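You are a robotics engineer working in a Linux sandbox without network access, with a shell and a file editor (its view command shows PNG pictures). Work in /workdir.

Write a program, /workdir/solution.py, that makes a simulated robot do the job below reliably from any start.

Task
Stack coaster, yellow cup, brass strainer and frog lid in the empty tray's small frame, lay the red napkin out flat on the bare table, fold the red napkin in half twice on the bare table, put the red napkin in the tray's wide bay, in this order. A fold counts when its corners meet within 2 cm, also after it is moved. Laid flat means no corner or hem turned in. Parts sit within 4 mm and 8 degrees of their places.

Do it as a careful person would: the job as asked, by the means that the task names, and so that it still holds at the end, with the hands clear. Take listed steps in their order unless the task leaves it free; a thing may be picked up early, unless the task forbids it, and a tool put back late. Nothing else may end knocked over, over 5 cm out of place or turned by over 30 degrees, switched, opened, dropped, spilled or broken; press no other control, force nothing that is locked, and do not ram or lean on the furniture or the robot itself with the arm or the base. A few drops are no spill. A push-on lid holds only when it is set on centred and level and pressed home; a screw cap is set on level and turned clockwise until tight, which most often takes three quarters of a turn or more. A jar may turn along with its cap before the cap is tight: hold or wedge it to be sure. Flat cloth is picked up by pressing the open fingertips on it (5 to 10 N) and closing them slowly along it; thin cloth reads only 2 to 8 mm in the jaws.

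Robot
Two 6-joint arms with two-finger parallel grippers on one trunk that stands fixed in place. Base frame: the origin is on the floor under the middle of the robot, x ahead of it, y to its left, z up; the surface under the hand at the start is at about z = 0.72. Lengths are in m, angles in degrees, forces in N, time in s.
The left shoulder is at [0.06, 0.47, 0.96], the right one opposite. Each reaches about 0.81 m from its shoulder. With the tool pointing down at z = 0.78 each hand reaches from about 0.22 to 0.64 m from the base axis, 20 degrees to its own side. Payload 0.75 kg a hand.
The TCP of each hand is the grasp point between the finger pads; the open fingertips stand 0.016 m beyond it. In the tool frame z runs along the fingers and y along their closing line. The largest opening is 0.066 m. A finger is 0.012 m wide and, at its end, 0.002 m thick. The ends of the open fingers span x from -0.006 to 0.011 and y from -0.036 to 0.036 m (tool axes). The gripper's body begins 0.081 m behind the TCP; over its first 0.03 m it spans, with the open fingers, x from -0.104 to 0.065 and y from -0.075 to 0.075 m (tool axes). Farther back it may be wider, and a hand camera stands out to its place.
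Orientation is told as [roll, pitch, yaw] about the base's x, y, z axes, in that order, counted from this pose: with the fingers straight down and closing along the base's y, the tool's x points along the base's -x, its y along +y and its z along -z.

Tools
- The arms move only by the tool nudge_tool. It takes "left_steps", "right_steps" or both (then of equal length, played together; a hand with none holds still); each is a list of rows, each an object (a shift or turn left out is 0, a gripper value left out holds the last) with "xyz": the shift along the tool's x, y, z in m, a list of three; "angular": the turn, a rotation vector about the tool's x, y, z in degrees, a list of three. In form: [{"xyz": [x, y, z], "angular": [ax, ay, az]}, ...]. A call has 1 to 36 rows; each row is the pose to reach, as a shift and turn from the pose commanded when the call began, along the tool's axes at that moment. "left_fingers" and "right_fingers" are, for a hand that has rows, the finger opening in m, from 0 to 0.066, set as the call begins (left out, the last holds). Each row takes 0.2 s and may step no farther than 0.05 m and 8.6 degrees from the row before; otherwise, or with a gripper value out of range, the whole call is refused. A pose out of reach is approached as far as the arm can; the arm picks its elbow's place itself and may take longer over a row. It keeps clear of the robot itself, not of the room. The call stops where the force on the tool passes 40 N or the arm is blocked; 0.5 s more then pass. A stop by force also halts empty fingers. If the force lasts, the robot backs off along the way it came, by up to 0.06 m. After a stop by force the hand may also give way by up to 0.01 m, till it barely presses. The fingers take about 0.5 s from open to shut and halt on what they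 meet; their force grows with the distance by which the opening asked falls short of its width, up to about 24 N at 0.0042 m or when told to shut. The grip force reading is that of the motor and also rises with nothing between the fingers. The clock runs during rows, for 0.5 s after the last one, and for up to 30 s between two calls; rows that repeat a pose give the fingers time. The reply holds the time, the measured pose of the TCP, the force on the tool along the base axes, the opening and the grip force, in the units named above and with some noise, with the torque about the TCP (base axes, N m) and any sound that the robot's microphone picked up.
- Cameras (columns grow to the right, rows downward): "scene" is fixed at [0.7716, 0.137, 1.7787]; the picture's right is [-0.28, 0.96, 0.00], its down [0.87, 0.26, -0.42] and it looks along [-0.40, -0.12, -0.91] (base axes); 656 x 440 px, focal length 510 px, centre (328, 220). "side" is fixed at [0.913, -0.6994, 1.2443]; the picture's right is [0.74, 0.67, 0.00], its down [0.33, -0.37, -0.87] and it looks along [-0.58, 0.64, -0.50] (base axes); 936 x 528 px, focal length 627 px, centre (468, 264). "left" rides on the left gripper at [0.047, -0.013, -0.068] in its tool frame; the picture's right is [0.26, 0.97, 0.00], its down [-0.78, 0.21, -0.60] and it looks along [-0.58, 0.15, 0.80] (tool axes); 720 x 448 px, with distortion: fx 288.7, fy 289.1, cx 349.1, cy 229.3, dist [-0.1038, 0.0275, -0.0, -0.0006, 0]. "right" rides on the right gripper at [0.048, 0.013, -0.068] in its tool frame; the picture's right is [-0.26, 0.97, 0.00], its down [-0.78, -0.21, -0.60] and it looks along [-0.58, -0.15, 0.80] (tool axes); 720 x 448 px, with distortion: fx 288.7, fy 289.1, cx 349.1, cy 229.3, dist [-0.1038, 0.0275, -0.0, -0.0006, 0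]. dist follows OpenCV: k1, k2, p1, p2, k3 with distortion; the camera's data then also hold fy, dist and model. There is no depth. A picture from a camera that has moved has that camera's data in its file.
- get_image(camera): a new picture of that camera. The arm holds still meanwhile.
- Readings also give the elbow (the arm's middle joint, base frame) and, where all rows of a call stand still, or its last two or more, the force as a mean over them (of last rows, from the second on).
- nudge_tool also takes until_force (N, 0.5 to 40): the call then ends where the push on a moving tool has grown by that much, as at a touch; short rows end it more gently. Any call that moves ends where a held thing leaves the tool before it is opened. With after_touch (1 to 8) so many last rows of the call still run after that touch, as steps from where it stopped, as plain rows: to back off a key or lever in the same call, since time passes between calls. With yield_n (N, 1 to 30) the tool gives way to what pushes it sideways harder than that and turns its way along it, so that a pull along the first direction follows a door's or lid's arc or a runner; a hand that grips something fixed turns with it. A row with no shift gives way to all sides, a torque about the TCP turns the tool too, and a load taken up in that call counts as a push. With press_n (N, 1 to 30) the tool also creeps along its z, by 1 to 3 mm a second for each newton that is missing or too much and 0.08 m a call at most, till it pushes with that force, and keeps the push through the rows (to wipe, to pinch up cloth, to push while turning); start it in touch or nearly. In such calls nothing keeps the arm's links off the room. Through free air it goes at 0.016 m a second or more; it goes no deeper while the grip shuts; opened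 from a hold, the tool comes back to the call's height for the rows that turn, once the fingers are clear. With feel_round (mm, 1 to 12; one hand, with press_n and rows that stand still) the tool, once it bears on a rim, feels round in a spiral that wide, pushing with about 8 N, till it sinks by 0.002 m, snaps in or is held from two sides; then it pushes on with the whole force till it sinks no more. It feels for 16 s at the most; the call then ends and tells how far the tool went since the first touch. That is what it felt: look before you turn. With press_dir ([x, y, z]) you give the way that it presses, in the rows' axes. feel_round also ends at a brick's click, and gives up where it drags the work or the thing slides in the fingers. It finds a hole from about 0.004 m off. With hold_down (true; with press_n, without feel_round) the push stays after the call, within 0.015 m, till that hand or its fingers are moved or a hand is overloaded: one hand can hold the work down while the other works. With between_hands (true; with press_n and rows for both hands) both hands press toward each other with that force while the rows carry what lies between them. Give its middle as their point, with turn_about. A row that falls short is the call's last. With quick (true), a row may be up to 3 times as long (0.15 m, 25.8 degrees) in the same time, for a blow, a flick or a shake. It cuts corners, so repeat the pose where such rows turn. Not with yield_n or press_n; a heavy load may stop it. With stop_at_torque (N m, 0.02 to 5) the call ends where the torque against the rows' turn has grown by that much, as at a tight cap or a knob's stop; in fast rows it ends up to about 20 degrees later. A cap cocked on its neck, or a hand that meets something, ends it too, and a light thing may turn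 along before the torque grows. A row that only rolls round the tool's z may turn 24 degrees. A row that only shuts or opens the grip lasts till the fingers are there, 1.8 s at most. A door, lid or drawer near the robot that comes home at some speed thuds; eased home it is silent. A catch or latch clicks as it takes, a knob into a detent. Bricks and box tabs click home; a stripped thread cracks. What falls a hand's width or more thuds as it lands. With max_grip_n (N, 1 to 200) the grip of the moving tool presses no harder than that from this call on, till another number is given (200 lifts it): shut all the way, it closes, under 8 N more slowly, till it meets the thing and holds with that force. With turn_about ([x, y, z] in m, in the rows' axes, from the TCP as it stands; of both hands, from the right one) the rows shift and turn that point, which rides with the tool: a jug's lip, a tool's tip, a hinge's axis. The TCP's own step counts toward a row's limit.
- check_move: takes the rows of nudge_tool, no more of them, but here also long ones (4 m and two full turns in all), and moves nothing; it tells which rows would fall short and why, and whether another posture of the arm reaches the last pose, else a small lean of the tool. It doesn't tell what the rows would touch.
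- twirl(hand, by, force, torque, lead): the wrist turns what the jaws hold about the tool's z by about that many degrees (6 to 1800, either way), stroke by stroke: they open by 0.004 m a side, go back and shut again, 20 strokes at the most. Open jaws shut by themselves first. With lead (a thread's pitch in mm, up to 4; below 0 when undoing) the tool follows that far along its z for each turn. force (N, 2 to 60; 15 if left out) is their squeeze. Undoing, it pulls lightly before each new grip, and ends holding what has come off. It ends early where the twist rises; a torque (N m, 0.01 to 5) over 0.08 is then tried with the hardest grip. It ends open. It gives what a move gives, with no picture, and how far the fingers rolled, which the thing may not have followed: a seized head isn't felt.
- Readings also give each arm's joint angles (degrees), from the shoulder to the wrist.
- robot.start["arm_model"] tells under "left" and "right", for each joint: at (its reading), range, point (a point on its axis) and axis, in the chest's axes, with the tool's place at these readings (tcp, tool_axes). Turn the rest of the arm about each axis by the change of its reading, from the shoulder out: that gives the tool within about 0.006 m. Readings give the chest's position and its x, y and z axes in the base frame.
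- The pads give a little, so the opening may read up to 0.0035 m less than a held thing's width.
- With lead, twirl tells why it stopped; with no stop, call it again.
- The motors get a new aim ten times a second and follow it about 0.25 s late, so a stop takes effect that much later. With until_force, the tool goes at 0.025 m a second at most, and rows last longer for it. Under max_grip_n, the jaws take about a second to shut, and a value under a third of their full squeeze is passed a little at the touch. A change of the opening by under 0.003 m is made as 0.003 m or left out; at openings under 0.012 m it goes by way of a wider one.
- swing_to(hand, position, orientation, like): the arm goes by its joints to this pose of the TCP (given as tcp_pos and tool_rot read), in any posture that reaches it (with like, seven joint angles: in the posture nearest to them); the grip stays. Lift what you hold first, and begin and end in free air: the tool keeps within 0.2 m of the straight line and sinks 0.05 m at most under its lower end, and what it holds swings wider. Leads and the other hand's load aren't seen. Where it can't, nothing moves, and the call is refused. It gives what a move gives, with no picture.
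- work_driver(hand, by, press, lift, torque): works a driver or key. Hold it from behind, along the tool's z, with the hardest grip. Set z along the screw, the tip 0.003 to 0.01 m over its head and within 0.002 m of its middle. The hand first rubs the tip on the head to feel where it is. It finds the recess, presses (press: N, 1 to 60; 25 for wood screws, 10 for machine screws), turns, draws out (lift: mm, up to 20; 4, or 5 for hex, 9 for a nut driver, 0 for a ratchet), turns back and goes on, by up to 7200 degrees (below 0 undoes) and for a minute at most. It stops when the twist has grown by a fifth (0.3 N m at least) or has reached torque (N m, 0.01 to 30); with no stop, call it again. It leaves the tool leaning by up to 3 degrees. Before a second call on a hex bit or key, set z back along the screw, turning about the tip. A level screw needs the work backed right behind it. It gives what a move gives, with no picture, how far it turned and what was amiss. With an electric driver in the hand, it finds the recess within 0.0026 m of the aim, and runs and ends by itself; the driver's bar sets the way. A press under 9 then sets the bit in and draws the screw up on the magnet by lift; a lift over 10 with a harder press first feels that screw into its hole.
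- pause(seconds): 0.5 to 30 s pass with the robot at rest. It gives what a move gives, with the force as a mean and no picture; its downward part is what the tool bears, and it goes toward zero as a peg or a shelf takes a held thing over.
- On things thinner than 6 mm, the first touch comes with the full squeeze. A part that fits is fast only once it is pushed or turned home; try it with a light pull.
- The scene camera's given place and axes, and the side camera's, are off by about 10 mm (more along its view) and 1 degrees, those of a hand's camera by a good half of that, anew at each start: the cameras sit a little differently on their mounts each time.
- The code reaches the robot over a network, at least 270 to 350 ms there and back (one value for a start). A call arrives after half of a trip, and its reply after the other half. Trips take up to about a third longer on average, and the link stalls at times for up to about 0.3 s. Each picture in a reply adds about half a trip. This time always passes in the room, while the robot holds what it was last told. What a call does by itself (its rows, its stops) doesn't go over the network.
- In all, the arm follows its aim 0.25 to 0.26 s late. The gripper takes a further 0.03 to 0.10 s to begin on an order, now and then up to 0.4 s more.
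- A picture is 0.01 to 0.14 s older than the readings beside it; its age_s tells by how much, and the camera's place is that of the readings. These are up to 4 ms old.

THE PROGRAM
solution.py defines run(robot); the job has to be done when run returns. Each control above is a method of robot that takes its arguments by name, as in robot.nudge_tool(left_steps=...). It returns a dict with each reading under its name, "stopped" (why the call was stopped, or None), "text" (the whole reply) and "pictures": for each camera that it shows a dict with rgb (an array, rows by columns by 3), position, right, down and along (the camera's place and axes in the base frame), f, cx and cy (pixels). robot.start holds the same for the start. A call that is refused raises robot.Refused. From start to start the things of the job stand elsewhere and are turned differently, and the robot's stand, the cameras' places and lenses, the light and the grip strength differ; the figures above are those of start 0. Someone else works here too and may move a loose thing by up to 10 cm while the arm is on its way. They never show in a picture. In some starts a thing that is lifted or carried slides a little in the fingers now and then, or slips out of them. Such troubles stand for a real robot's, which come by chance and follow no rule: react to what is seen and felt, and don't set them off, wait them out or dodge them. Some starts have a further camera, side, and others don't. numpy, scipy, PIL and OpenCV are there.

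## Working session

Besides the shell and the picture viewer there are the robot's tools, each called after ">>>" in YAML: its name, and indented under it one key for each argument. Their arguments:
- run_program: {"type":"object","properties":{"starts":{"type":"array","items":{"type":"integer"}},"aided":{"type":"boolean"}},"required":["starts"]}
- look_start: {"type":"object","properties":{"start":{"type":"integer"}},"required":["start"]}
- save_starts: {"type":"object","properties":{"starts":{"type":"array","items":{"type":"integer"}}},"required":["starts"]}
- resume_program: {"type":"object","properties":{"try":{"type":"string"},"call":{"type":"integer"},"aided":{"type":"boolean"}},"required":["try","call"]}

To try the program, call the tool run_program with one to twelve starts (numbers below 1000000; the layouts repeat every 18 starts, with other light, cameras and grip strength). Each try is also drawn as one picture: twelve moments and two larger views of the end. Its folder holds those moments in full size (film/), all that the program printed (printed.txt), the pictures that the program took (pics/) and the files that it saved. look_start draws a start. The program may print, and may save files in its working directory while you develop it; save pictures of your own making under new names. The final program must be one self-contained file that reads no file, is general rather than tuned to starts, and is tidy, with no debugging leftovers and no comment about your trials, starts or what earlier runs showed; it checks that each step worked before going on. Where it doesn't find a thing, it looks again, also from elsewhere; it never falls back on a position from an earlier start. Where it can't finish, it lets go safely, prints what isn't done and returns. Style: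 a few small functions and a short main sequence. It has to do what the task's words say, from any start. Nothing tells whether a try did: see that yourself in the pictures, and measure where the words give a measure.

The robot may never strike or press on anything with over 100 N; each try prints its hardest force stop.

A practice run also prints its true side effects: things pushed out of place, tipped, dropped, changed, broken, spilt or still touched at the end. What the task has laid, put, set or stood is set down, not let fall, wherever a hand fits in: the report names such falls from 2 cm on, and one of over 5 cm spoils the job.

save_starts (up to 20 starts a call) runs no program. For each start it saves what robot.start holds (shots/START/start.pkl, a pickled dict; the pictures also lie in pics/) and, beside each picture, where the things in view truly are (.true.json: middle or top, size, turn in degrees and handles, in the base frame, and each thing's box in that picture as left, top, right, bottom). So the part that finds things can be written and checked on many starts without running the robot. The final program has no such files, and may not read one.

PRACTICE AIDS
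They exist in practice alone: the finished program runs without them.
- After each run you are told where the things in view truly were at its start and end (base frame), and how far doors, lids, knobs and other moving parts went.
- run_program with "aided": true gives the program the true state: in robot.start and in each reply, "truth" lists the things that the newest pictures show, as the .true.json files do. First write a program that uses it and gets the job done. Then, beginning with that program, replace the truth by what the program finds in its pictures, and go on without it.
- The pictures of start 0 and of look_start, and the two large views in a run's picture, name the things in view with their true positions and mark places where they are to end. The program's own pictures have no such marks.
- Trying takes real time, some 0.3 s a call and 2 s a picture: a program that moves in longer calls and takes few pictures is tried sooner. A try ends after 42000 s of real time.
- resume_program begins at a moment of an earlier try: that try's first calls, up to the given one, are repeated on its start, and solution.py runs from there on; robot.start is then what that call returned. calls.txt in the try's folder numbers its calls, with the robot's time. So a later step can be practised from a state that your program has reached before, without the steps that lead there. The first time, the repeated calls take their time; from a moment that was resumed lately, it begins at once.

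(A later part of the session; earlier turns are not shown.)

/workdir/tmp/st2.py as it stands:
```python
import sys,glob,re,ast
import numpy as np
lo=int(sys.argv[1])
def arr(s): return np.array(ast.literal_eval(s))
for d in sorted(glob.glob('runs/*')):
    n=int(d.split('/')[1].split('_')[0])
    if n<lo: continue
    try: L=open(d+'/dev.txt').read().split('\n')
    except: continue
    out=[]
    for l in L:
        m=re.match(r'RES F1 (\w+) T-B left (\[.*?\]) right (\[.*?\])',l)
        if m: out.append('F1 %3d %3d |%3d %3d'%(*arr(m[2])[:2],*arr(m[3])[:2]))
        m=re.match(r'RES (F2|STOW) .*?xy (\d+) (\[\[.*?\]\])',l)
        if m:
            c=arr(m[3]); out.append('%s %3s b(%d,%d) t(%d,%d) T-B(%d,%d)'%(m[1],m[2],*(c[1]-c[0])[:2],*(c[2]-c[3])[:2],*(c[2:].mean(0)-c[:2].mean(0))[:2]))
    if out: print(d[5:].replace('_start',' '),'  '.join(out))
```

>>> run_program:
  starts: [307,309,311,312,315,316,317,318,319,320,321,323]
  aided: true

```text
start 307: the program ran to its end; ended at 664 s after 372 calls; force stops 0; side effects: none; picture: runs/227_start307/film.png
truly, at the start (base frame, m): wooden coaster middle [0.575, 0.3, 0.728], turned -81.0 degrees; yellow guest cup middle [0.564, 0.192, 0.745], turned -87.0 degrees; brass strainer middle [0.48, 0.098, 0.736], turned -136.0 degrees; frog lid middle [0.374, 0.106, 0.737], turned -177.0 degrees; red napkin middle [0.407, -0.265, 0.738], its own corners [[0.317, -0.209, 0.749], [0.343, -0.345, 0.748], [0.499, -0.321, 0.725], [0.462, -0.175, 0.73]], 31% lying open; bare table top [0.493, 0.04, 0.72], turned -90.0 degrees; tray's wide bay top [0.385, 0.364, 0.726], turned -90.0 degrees; bamboo dish middle [0.41, -0.265, 0.731], turned -77.0 degrees; guest tray middle [0.385, 0.32,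 0.728], turned -90.0 degrees; spare wooden slat middle [0.692, 0.385, 0.886], turned -90.0 degrees; white tea cup middle [0.702, 0.458, 0.872], turned 145.0 degrees
truly, at the end (base frame, m): wooden coaster middle [0.387, 0.225, 0.734], turned -90.0 degrees; yellow guest cup middle [0.386, 0.225, 0.765], turned -94.0 degrees; brass strainer middle [0.386, 0.225, 0.784], turned -131.0 degrees; frog lid middle [0.387, 0.226, 0.811], turned -132.0 degrees; red napkin middle [0.394, 0.37, 0.734], its own corners [[0.464, 0.429, 0.728], [0.454, 0.432, 0.727], [0.474, 0.419, 0.733], [0.473, 0.415, 0.73]], 26% lying open; bare table top [0.493, 0.04, 0.72], turned -90.0 degrees; tray's wide bay top [0.385, 0.364, 0.726], turned -90.0 degrees; guest tray middle [0.386, 0.32, 0.728], turned -90.0 degrees; bamboo dish middle [0.41, -0.265, 0.731], turned -77.0 degrees

start 309: the program ran to its end; ended at 767 s after 419 calls; force stops 0; side effects: none; picture: runs/227_start309/film.png
truly, at the start (base frame, m): wooden coaster middle [0.629, 0.334, 0.728], turned -34.0 degrees; yellow guest cup middle [0.627, 0.224, 0.745], turned -83.0 degrees; brass strainer middle [0.566, 0.04, 0.736], turned 46.0 degrees; frog lid middle [0.452, 0.105, 0.737], turned -124.0 degrees; red napkin middle [0.468, -0.21, 0.738], its own corners [[0.384, -0.147, 0.749], [0.396, -0.284, 0.748], [0.555, -0.275, 0.725], [0.531, -0.126, 0.73]], 31% lying open; bare table top [0.543, 0.09, 0.72], turned -90.0 degrees; tray's wide bay top [0.435, 0.414, 0.726], turned -90.0 degrees; guest tray middle [0.435, 0.37, 0.728], turned -90.0 degrees; bamboo dish middle [0.471, -0.211, 0.731], turned -82.0 degrees; spare wooden slat middle [0.742, 0.435, 0.886], turned -90.0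 degrees; white tea cup middle [0.752, 0.508, 0.872], turned 145.0 degrees
truly, at the end (base frame, m): wooden coaster middle [0.436, 0.274, 0.734], turned 90.0 degrees; yellow guest cup middle [0.436, 0.274, 0.765], turned -117.0 degrees; brass strainer middle [0.436, 0.273, 0.784], turned 99.0 degrees; frog lid middle [0.437, 0.273, 0.811], turned -87.0 degrees; red napkin middle [0.452, 0.427, 0.738], its own corners [[0.524, 0.482, 0.735], [0.515, 0.484, 0.733], [0.498, 0.378, 0.737], [0.488, 0.389, 0.742]], 21% lying open; bare table top [0.543, 0.09, 0.72], turned -90.0 degrees; tray's wide bay top [0.436, 0.413, 0.726], turned -90.0 degrees; guest tray middle [0.436, 0.369, 0.728], turned -90.0 degrees; bamboo dish middle [0.471, -0.211, 0.731], turned -82.0 degrees
truly, parts that move: tea scale tare button slides from 0 (shut) to 2 (open) mm: -0 at the start, -0 to -0 on the way, -0 at the end

start 311: the program ran to its end; ended at 640 s after 344 calls; force stops 0; side effects: none; picture: runs/227_start311/film.png
truly, at the start (base frame, m): wooden coaster middle [0.535, 0.364, 0.728], turned 6.0 degrees; yellow guest cup middle [0.655, 0.22, 0.745], turned 102.0 degrees; brass strainer middle [0.438, 0.171, 0.736], turned 28.0 degrees; frog lid middle [0.332, 0.219, 0.737], turned -62.0 degrees; red napkin middle [0.416, -0.261, 0.738], its own corners [[0.35, -0.178, 0.749], [0.328, -0.314, 0.748], [0.483, -0.345, 0.725], [0.498, -0.195, 0.73]], 31% lying open; bare table top [0.493, 0.14, 0.72], turned -90.0 degrees; tray's wide bay top [0.385, 0.464, 0.726], turned -90.0 degrees; bamboo dish middle [0.419, -0.262, 0.731], turned -97.0 degrees; guest tray middle [0.385, 0.42, 0.728], turned -90.0 degrees; box lid middle [0.62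, -0.43, 0.806], turned -85.0 degrees; gift box middle [0.62, -0.43, 0.768], turned -85.0 degrees
truly, at the end (base frame, m): wooden coaster middle [0.386, 0.324, 0.734], turned 90.0 degrees; yellow guest cup middle [0.387, 0.324, 0.765], turned 48.0 degrees; brass strainer middle [0.387, 0.325, 0.784], turned 42.0 degrees; frog lid middle [0.388, 0.326, 0.811], turned -32.0 degrees; red napkin middle [0.396, 0.463, 0.73], its own corners [[0.461, 0.531, 0.728], [0.462, 0.524, 0.727], [0.453, 0.534, 0.729], [0.456, 0.539, 0.727]], 27% lying open; bare table top [0.493, 0.14, 0.72], turned -90.0 degrees; tray's wide bay top [0.385, 0.464, 0.726], turned -90.0 degrees; bamboo dish middle [0.419, -0.262, 0.731], turned -97.0 degrees; guest tray middle [0.385, 0.42, 0.728], turned -90.0 degrees
truly, parts that move: tea scale tare button slides from 0 (shut) to 2 (open) mm: -0 at the start, -0 to -0 on the way, -0 at the end

start 312: the program ran to its end; ended at 622 s after 339 calls; force stops 0; side effects: none; picture: runs/227_start312/film.png
truly, at the start (base frame, m): wooden coaster middle [0.521, 0.301, 0.728], turned -104.0 degrees; yellow guest cup middle [0.517, 0.064, 0.745], turned 151.0 degrees; brass strainer middle [0.365, 0.107, 0.736], turned -150.0 degrees; frog lid middle [0.296, 0.016, 0.737], turned 139.0 degrees; red napkin middle [0.418, -0.284, 0.738], its own corners [[0.331, -0.224, 0.749], [0.35, -0.361, 0.748], [0.507, -0.345, 0.725], [0.477, -0.197, 0.73]], 31% lying open; bare table top [0.443, 0.04, 0.72], turned -90.0 degrees; tray's wide bay top [0.335, 0.364, 0.726], turned -90.0 degrees; bamboo dish middle [0.421, -0.285, 0.731], turned -80.0 degrees; guest tray middle [0.335, 0.32, 0.728], turned -90.0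 degrees; spare wooden slat middle [0.642, 0.385, 0.886], turned -90.0 degrees; white tea cup middle [0.652, 0.458, 0.872], turned 145.0 degrees; purple-banded tea cup middle [0.615, 0.535, 0.876], turned 171.0 degrees; white-rimmed tasting cup middle [0.745, 0.153, 0.754], turned -160.0 degrees; box lid middle [0.57, -0.53, 0.806], turned -85.0 degrees; two-frog rock figurine middle [0.731, 0.423, 0.823], turned -90.0 degrees; gift box middle [0.57, -0.53, 0.768], turned -85.0 degrees
truly, at the end (base frame, m): wooden coaster middle [0.335, 0.225, 0.734], turned -91.0 degrees; yellow guest cup middle [0.335, 0.225, 0.765], turned 120.0 degrees; brass strainer middle [0.336, 0.225, 0.784], turned -146.0 degrees; frog lid middle [0.335, 0.225, 0.811], turned -170.0 degrees; red napkin middle [0.347, 0.363, 0.731], its own corners [[0.419, 0.435, 0.731], [0.41, 0.436, 0.728], [0.416, 0.412, 0.736], [0.409, 0.429, 0.731]], 27% lying open; bare table top [0.443, 0.04, 0.72], turned -90.0 degrees; tray's wide bay top [0.335, 0.364, 0.726], turned -90.0 degrees; guest tray middle [0.335, 0.32, 0.728], turned -90.0 degrees; bamboo dish middle [0.421, -0.285, 0.731], turned -80.0 degrees
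truly, parts that move: tea scale tare button slides from 0 (shut) to 2 (open) mm: -0 at the start, -0 to -0 on the way, -0 at the end

start 315: the program ran to its end; ended at 887 s after 483 calls; force stops 1, the hardest at 43 N; side effects: none; picture: runs/227_start315/film.png
truly, at the start (base frame, m): wooden coaster middle [0.688, 0.188, 0.728], turned -2.0 degrees; yellow guest cup middle [0.61, -0.067, 0.745], turned -25.0 degrees; brass strainer middle [0.486, -0.085, 0.736], turned -78.0 degrees; frog lid middle [0.357, -0.051, 0.737], turned 148.0 degrees; red napkin middle [0.455, -0.385, 0.738], its own corners [[0.392, -0.301, 0.749], [0.366, -0.436, 0.748], [0.521, -0.471, 0.725], [0.539, -0.322, 0.73]], 32% lying open; bare table top [0.493, -0.06, 0.72], turned -90.0 degrees; tray's wide bay top [0.385, 0.264, 0.726], turned -90.0 degrees; bamboo dish middle [0.458, -0.387, 0.731], turned -98.0 degrees; guest tray middle [0.385, 0.22, 0.728], turned -90.0 degrees; box lid middle [0.62, -0.63, 0.806], turned -85.0 degrees; spare wooden slat middle [0.691, 0.285, 0.886], turned -90.0 degrees; gift box middle [0.62, -0.63, 0.768], turned -85.0 degrees
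truly, at the end (base frame, m): wooden coaster middle [0.377, 0.124, 0.734], turned 89.0 degrees; yellow guest cup middle [0.377, 0.123, 0.765], turned -1.0 degrees; brass strainer middle [0.377, 0.122, 0.784], turned -29.0 degrees; frog lid middle [0.378, 0.123, 0.811], turned 126.0 degrees; red napkin middle [0.343, 0.242, 0.74], its own corners [[0.446, 0.15, 0.735], [0.35, 0.235, 0.727], [0.332, 0.184, 0.729], [0.434, 0.232, 0.73]], 29% lying open; bare table top [0.493, -0.06, 0.72], turned -90.0 degrees; tray's wide bay top [0.381, 0.262, 0.726], turned -91.0 degrees; guest tray middle [0.38, 0.218, 0.728], turned -91.0 degrees; bamboo dish middle [0.458, -0.387, 0.731], turned -98.0 degrees
truly, parts that move: tea scale tare button slides from 0 (shut) to 2 (open) mm: -0 at the start, -0 to -0 on the way, -0 at the end

start 316: the program ran to its end; ended at 800 s after 425 calls; force stops 0; side effects: none; picture: runs/227_start316/film.png
truly, at the start (base frame, m): wooden coaster middle [0.609, 0.16, 0.728], turned -112.0 degrees; yellow guest cup middle [0.548, 0.054, 0.745], turned -56.0 degrees; brass strainer middle [0.45, -0.07, 0.736], turned -137.0 degrees; frog lid middle [0.358, -0.062, 0.737], turned 112.0 degrees; red napkin middle [0.439, -0.402, 0.738], its own corners [[0.39, -0.308, 0.749], [0.342, -0.437, 0.748], [0.489, -0.497, 0.725], [0.532, -0.353, 0.73]], 31% lying open; bare table top [0.493, -0.06, 0.72], turned -90.0 degrees; tray's wide bay top [0.385, 0.264, 0.726], turned -90.0 degrees; bamboo dish middle [0.441, -0.403, 0.731], turned -108.0 degrees; guest tray middle [0.385, 0.22, 0.728], turned -90.0 degrees; box lid middle [0.62, -0.63, 0.806], turned -85.0 degrees; spare wooden slat middle [0.691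, 0.285, 0.886], turned -90.0 degrees
truly, at the end (base frame, m): wooden coaster middle [0.384, 0.127, 0.734], turned -90.0 degrees; yellow guest cup middle [0.385, 0.127, 0.765], turned -94.0 degrees; brass strainer middle [0.383, 0.127, 0.784], turned -171.0 degrees; frog lid middle [0.384, 0.127, 0.811], turned 84.0 degrees; red napkin middle [0.387, 0.255, 0.731], its own corners [[0.459, 0.324, 0.733], [0.461, 0.317, 0.727], [0.421, 0.337, 0.732], [0.437, 0.333, 0.727]], 27% lying open; bare table top [0.493, -0.06, 0.72], turned -90.0 degrees; tray's wide bay top [0.385, 0.264, 0.726], turned -90.0 degrees; guest tray middle [0.385, 0.22, 0.728], turned -90.0 degrees; bamboo dish middle [0.441, -0.403, 0.731], turned -108.0 degrees

start 317: the program ran to its end; ended at 380 s after 206 calls; force stops 0; side effects: none; picture: runs/227_start317/film.png
truly, at the start (base frame, m): wooden coaster middle [0.56, 0.356, 0.728], turned -164.0 degrees; yellow guest cup middle [0.623, 0.19, 0.745], turned 65.0 degrees; brass strainer middle [0.452, 0.204, 0.736], turned 111.0 degrees; frog lid middle [0.376, 0.208, 0.737], turned -87.0 degrees; red napkin middle [0.473, -0.171, 0.738], its own corners [[0.427, -0.076, 0.749], [0.376, -0.204, 0.748], [0.52, -0.268, 0.725], [0.568, -0.125, 0.73]], 31% lying open; bare table top [0.493, 0.14, 0.72], turned -90.0 degrees; tray's wide bay top [0.385, 0.464, 0.726], turned -90.0 degrees; guest tray middle [0.385, 0.42, 0.728], turned -90.0 degrees; bamboo dish middle [0.475, -0.173, 0.731], turned -110.0 degrees; spare wooden slat middle [0.692, 0.485, 0.886], turned -90.0 degrees
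truly, at the end (base frame, m): 
truly, parts that move: tea scale tare button slides from 0 (shut) to 2 (open) mm: -0 at the start, -0 to -0 on the way, -0 at the end

start 318: the program ran to its end; ended at 679 s after 349 calls; force stops 0; side effects: none; picture: runs/227_start318/film.png
truly, at the start (base frame, m): wooden coaster middle [0.642, 0.348, 0.728], turned 148.0 degrees; yellow guest cup middle [0.649, 0.216, 0.745], turned 34.0 degrees; brass strainer middle [0.412, 0.226, 0.736], turned 47.0 degrees; frog lid middle [0.557, 0.168, 0.737], turned 86.0 degrees; red napkin middle [0.606, -0.19, 0.738], its own corners [[0.508, -0.15, 0.749], [0.556, -0.28, 0.748], [0.706, -0.231, 0.725], [0.646, -0.093, 0.73]], 32% lying open; bare table top [0.593, 0.14, 0.72], turned -90.0 degrees; tray's wide bay top [0.485, 0.464, 0.726], turned -90.0 degrees; guest tray middle [0.485, 0.42, 0.728], turned -90.0 degrees; bamboo dish middle [0.609, -0.19, 0.731], turned -68.0 degrees; spare wooden slat middle [0.792, 0.485, 0.886], turned -90.0 degrees
truly, at the end (base frame, m): wooden coaster middle [0.483, 0.326, 0.736], turned -90.0 degrees; yellow guest cup middle [0.484, 0.325, 0.767], turned 9.0 degrees; brass strainer middle [0.485, 0.324, 0.786], turned 58.0 degrees; frog lid middle [0.486, 0.324, 0.813], turned 119.0 degrees; red napkin middle [0.496, 0.473, 0.729], its own corners [[0.562, 0.551, 0.729], [0.562, 0.542, 0.729], [0.556, 0.531, 0.739], [0.552, 0.54, 0.739]], 27% lying open; bare table top [0.593, 0.14, 0.72], turned -90.0 degrees; tray's wide bay top [0.485, 0.464, 0.726], turned -90.0 degrees
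truly, parts that move: tea scale tare button slides from 0 (shut) to 2 (open) mm: -0 at the start, -0 to -0 on the way, -0 at the end

start 319: the program ran to its end; ended at 667 s after 367 calls; force stops 1, the hardest at 40 N; side effects: none; picture: runs/227_start319/film.png
truly, at the start (base frame, m): wooden coaster middle [0.427, 0.164, 0.728], turned 154.0 degrees; yellow guest cup middle [0.625, 0.213, 0.745], turned 80.0 degrees; brass strainer middle [0.518, 0.205, 0.736], turned 169.0 degrees; frog lid middle [0.614, 0.354, 0.737], turned -107.0 degrees; red napkin middle [0.493, -0.187, 0.738], its own corners [[0.414, -0.117, 0.749], [0.416, -0.255, 0.748], [0.574, -0.259, 0.725], [0.563, -0.108, 0.73]], 31% lying open; bare table top [0.493, 0.14, 0.72], turned -90.0 degrees; tray's wide bay top [0.385, 0.464, 0.726], turned -90.0 degrees; guest tray middle [0.385, 0.42, 0.728], turned -90.0 degrees; bamboo dish middle [0.496, -0.188, 0.731], turned -87.0 degrees; spare wooden slat middle [0.691, 0.485, 0.886], turned -90.0 degrees
truly, at the end (base frame, m): wooden coaster middle [0.386, 0.325, 0.734], turned -90.0 degrees; yellow guest cup middle [0.387, 0.325, 0.765], turned 39.0 degrees; brass strainer middle [0.386, 0.326, 0.784], turned 174.0 degrees; frog lid middle [0.387, 0.327, 0.811], turned -66.0 degrees; red napkin middle [0.396, 0.468, 0.73], its own corners [[0.461, 0.542, 0.731], [0.463, 0.532, 0.728], [0.455, 0.533, 0.732], [0.456, 0.539, 0.732]], 27% lying open; bare table top [0.493, 0.14, 0.72], turned -90.0 degrees; tray's wide bay top [0.385, 0.464, 0.726], turned -90.0 degrees; guest tray middle [0.385, 0.42, 0.728], turned -90.0 degrees; bamboo dish middle [0.496, -0.188, 0.731], turned -87.0 degrees
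truly, parts that move: tea scale tare button slides from 0 (shut) to 2 (open) mm: -0 at the start, -0 to -0 on the way, -0 at the end

start 320: the program ran to its end; ended at 628 s after 328 calls; force stops 0; side effects: none; picture: runs/227_start320/film.png
truly, at the start (base frame, m): wooden coaster middle [0.545, 0.385, 0.728], turned -138.0 degrees; yellow guest cup middle [0.568, 0.152, 0.745], turned 175.0 degrees; brass strainer middle [0.452, 0.167, 0.736], turned -127.0 degrees; frog lid middle [0.362, 0.115, 0.737], turned -78.0 degrees; red napkin middle [0.384, -0.202, 0.738], its own corners [[0.315, -0.122, 0.749], [0.299, -0.259, 0.748], [0.456, -0.283, 0.725], [0.464, -0.133, 0.73]], 31% lying open; bare table top [0.493, 0.14, 0.72], turned -90.0 degrees; tray's wide bay top [0.385, 0.464, 0.726], turned -90.0 degrees; bamboo dish middle [0.387, -0.203, 0.731], turned -94.0 degrees; guest tray middle [0.385, 0.42, 0.728], turned -90.0 degrees; box lid middle [0.62, -0.43, 0.806], turned -85.0 degrees; gift box middle [0.62, -0.43, 0.768], turned -85.0 degrees; spare wooden slat middle [0.692, 0.485, 0.886], turned -90.0 degrees
truly, at the end (base frame, m): wooden coaster middle [0.385, 0.324, 0.734], turned -90.0 degrees; yellow guest cup middle [0.386, 0.325, 0.765], turned -148.0 degrees; brass strainer middle [0.386, 0.327, 0.784], turned -116.0 degrees; frog lid middle [0.385, 0.327, 0.811], turned -34.0 degrees; red napkin middle [0.4, 0.462, 0.73], its own corners [[0.458, 0.541, 0.728], [0.46, 0.531, 0.727], [0.452, 0.534, 0.736], [0.455, 0.539, 0.729]], 27% lying open; bare table top [0.493, 0.14, 0.72], turned -90.0 degrees; tray's wide bay top [0.385, 0.464, 0.726], turned -90.0 degrees; bamboo dish middle [0.387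, -0.203, 0.731], turned -94.0 degrees; guest tray middle [0.385, 0.42, 0.728], turned -90.0 degrees
truly, parts that move: tea scale tare button slides from 0 (shut) to 2 (open) mm: -0 at the start, -0 to -0 on the way, -0 at the end

start 321: the program ran to its end; ended at 639 s after 344 calls; force stops 0; side effects: none; picture: runs/227_start321/film.png
truly, at the start (base frame, m): wooden coaster middle [0.642, 0.342, 0.728], turned 5.0 degrees; yellow guest cup middle [0.613, 0.081, 0.745], turned -7.0 degrees; brass strainer middle [0.472, 0.174, 0.736], turned 147.0 degrees; frog lid middle [0.515, 0.046, 0.737], turned 133.0 degrees; red napkin middle [0.484, -0.222, 0.738], its own corners [[0.42, -0.137, 0.749], [0.394, -0.273, 0.748], [0.549, -0.308, 0.725], [0.568, -0.159, 0.73]], 31% lying open; bare table top [0.543, 0.09, 0.72], turned -90.0 degrees; tray's wide bay top [0.435, 0.414, 0.726], turned -90.0 degrees; guest tray middle [0.435, 0.37, 0.728], turned -90.0 degrees; bamboo dish middle [0.486, -0.223, 0.731], turned -99.0 degrees
truly, at the end (base frame, m): wooden coaster middle [0.436, 0.276, 0.734], turned 90.0 degrees; yellow guest cup middle [0.436, 0.277, 0.765], turned -41.0 degrees; brass strainer middle [0.435, 0.278, 0.784], turned 156.0 degrees; frog lid middle [0.435, 0.277, 0.811], turned 169.0 degrees; red napkin middle [0.438, 0.419, 0.733], its own corners [[0.511, 0.482, 0.728], [0.512, 0.47, 0.727], [0.504, 0.474, 0.729], [0.504, 0.481, 0.728]], 26% lying open; bare table top [0.543, 0.09, 0.72], turned -90.0 degrees; tray's wide bay top [0.435, 0.414, 0.726], turned -90.0 degrees; guest tray middle [0.435, 0.37, 0.728], turned -90.0 degrees; bamboo dish middle [0.486, -0.223, 0.731], turned -99.0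 degrees
truly, parts that move: tea scale tare button slides from 0 (shut) to 2 (open) mm: -0 at the start, -0 to -0 on the way, -0 at the end

start 323: the program ran to its end; ended at 606 s after 356 calls; force stops 0; side effects: none; picture: runs/227_start323/film.png
truly, at the start (base frame, m): wooden coaster middle [0.534, 0.303, 0.728], turned 107.0 degrees; yellow guest cup middle [0.534, 0.176, 0.745], turned 163.0 degrees; brass strainer middle [0.458, 0.067, 0.736], turned 55.0 degrees; frog lid middle [0.287, 0.162, 0.737], turned -83.0 degrees; red napkin middle [0.323, -0.311, 0.738], its own corners [[0.264, -0.223, 0.749], [0.231, -0.357, 0.748], [0.383, -0.4, 0.725], [0.41, -0.252, 0.73]], 31% lying open; bare table top [0.443, 0.09, 0.72], turned -90.0 degrees; tray's wide bay top [0.335, 0.414, 0.726], turned -90.0 degrees; bamboo dish middle [0.326, -0.312, 0.731], turned -102.0 degrees; spare wooden slat middle [0.641, 0.435, 0.886], turned -90.0 degrees; guest tray middle [0.335, 0.37, 0.728], turned -90.0 degrees; white tea cup middle [0.652, 0.508, 0.872], turned 145.0 degrees; box lid middle [0.57, -0.48, 0.806], turned -85.0 degrees; tea serving jug middle [0.763, -0.219, 0.764], turned -130.0 degrees; black tasting cup middle [0.774, -0.08, 0.756], turned 125.0 degrees; moss-glazed tasting cup middle [0.749, 0.019, 0.754], turned 150.0 degrees; gift box middle [0.57, -0.48, 0.768], turned -85.0 degrees
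truly, at the end (base frame, m): wooden coaster middle [0.337, 0.275, 0.734], turned 90.0 degrees; yellow guest cup middle [0.337, 0.273, 0.765], turned 159.0 degrees; brass strainer middle [0.337, 0.274, 0.784], turned 66.0 degrees; frog lid middle [0.337, 0.274, 0.811], turned -36.0 degrees; red napkin middle [0.345, 0.418, 0.731], its own corners [[0.411, 0.493, 0.73], [0.408, 0.488, 0.727], [0.402, 0.479, 0.734], [0.402, 0.488, 0.731]], 26% lying open; bare table top [0.443, 0.09, 0.72], turned -90.0 degrees; tray's wide bay top [0.335, 0.414, 0.726], turned -90.0 degrees; bamboo dish middle [0.326, -0.312, 0.731], turned -102.0 degrees; guest tray middle [0.335, 0.37, 0.728], turned -90.0 degrees
truly, parts that move: tea scale tare button slides from 0 (shut) to 2 (open) mm: -0 at the start, -0 to -0 on the way, -0 at the end
```

```bash
cd /workdir; python3 tmp/st2.py 227; cat dev/var.py | head -5
```

```text
227 307 F1   9   9 |  9  15  F2  17 b(7,10) t(-4,-3) T-B(10,1)  STOW  25 b(10,-3) t(-1,-4) T-B(14,-13)
227 309 F1   9  13 |  2  12  F2  85 b(13,5) t(-32,3) T-B(1,-81)  STOW 107 b(9,-2) t(-10,11) T-B(-26,-99)
227 311 F1   6   9 |  7  10  F2  20 b(4,8) t(-6,4) T-B(-2,14)  STOW  16 b(-1,7) t(3,5) T-B(-7,9)
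227 312 F1  29  -1 |  1   1  F2  34 b(28,4) t(-19,11) T-B(10,0)  STOW  24 b(10,-1) t(-8,17) T-B(-2,-15)
227 315 F1  21   9 |  9  15  F2  95 b(12,0) t(-35,46) T-B(-23,-72)  STOW 128 b(96,-85) t(101,48) T-B(-14,15)
227 316 F1   8   5 |  4  11  F2  91 b(6,5) t(3,5) T-B(-21,-83)  STOW  44 b(-2,7) t(16,-4) T-B(-32,14)
227 318 F1   8   9 |  6  11  F2  20 b(6,9) t(-11,16) T-B(0,-7)  STOW  20 b(0,9) t(-4,9) T-B(-8,-11)
227 319 F1   8   9 |  5  12  F2  13 b(7,8) t(-9,2) T-B(0,8)  STOW  10 b(-2,10) t(1,6) T-B(-6,-1)
227 320 F1   5  13 |  9  10  F2  13 b(5,9) t(-2,3) T-B(2,7)  STOW  10 b(-2,10) t(3,5) T-B(-5,0)
227 321 F1   4  13 |  8  10  F2  20 b(4,10) t(-7,5) T-B(-5,11)  STOW  13 b(-1,12) t(0,7) T-B(-7,1)
227 323 F1   6  13 |  5  10  F2  16 b(5,12) t(-4,7) T-B(1,6)  STOW  16 b(3,5) t(0,9) T-B(-7,-7)
VAR=[dict(arc=((1,-.001),)),dict(arc=((.3,.011),(.75,0),(1,-.002)))]
def variant(robot):
    for k in range(999):
        try: os.mkdir(f'/workdir/tmp/lock/{k}'); break
        except FileExistsError: pass
```

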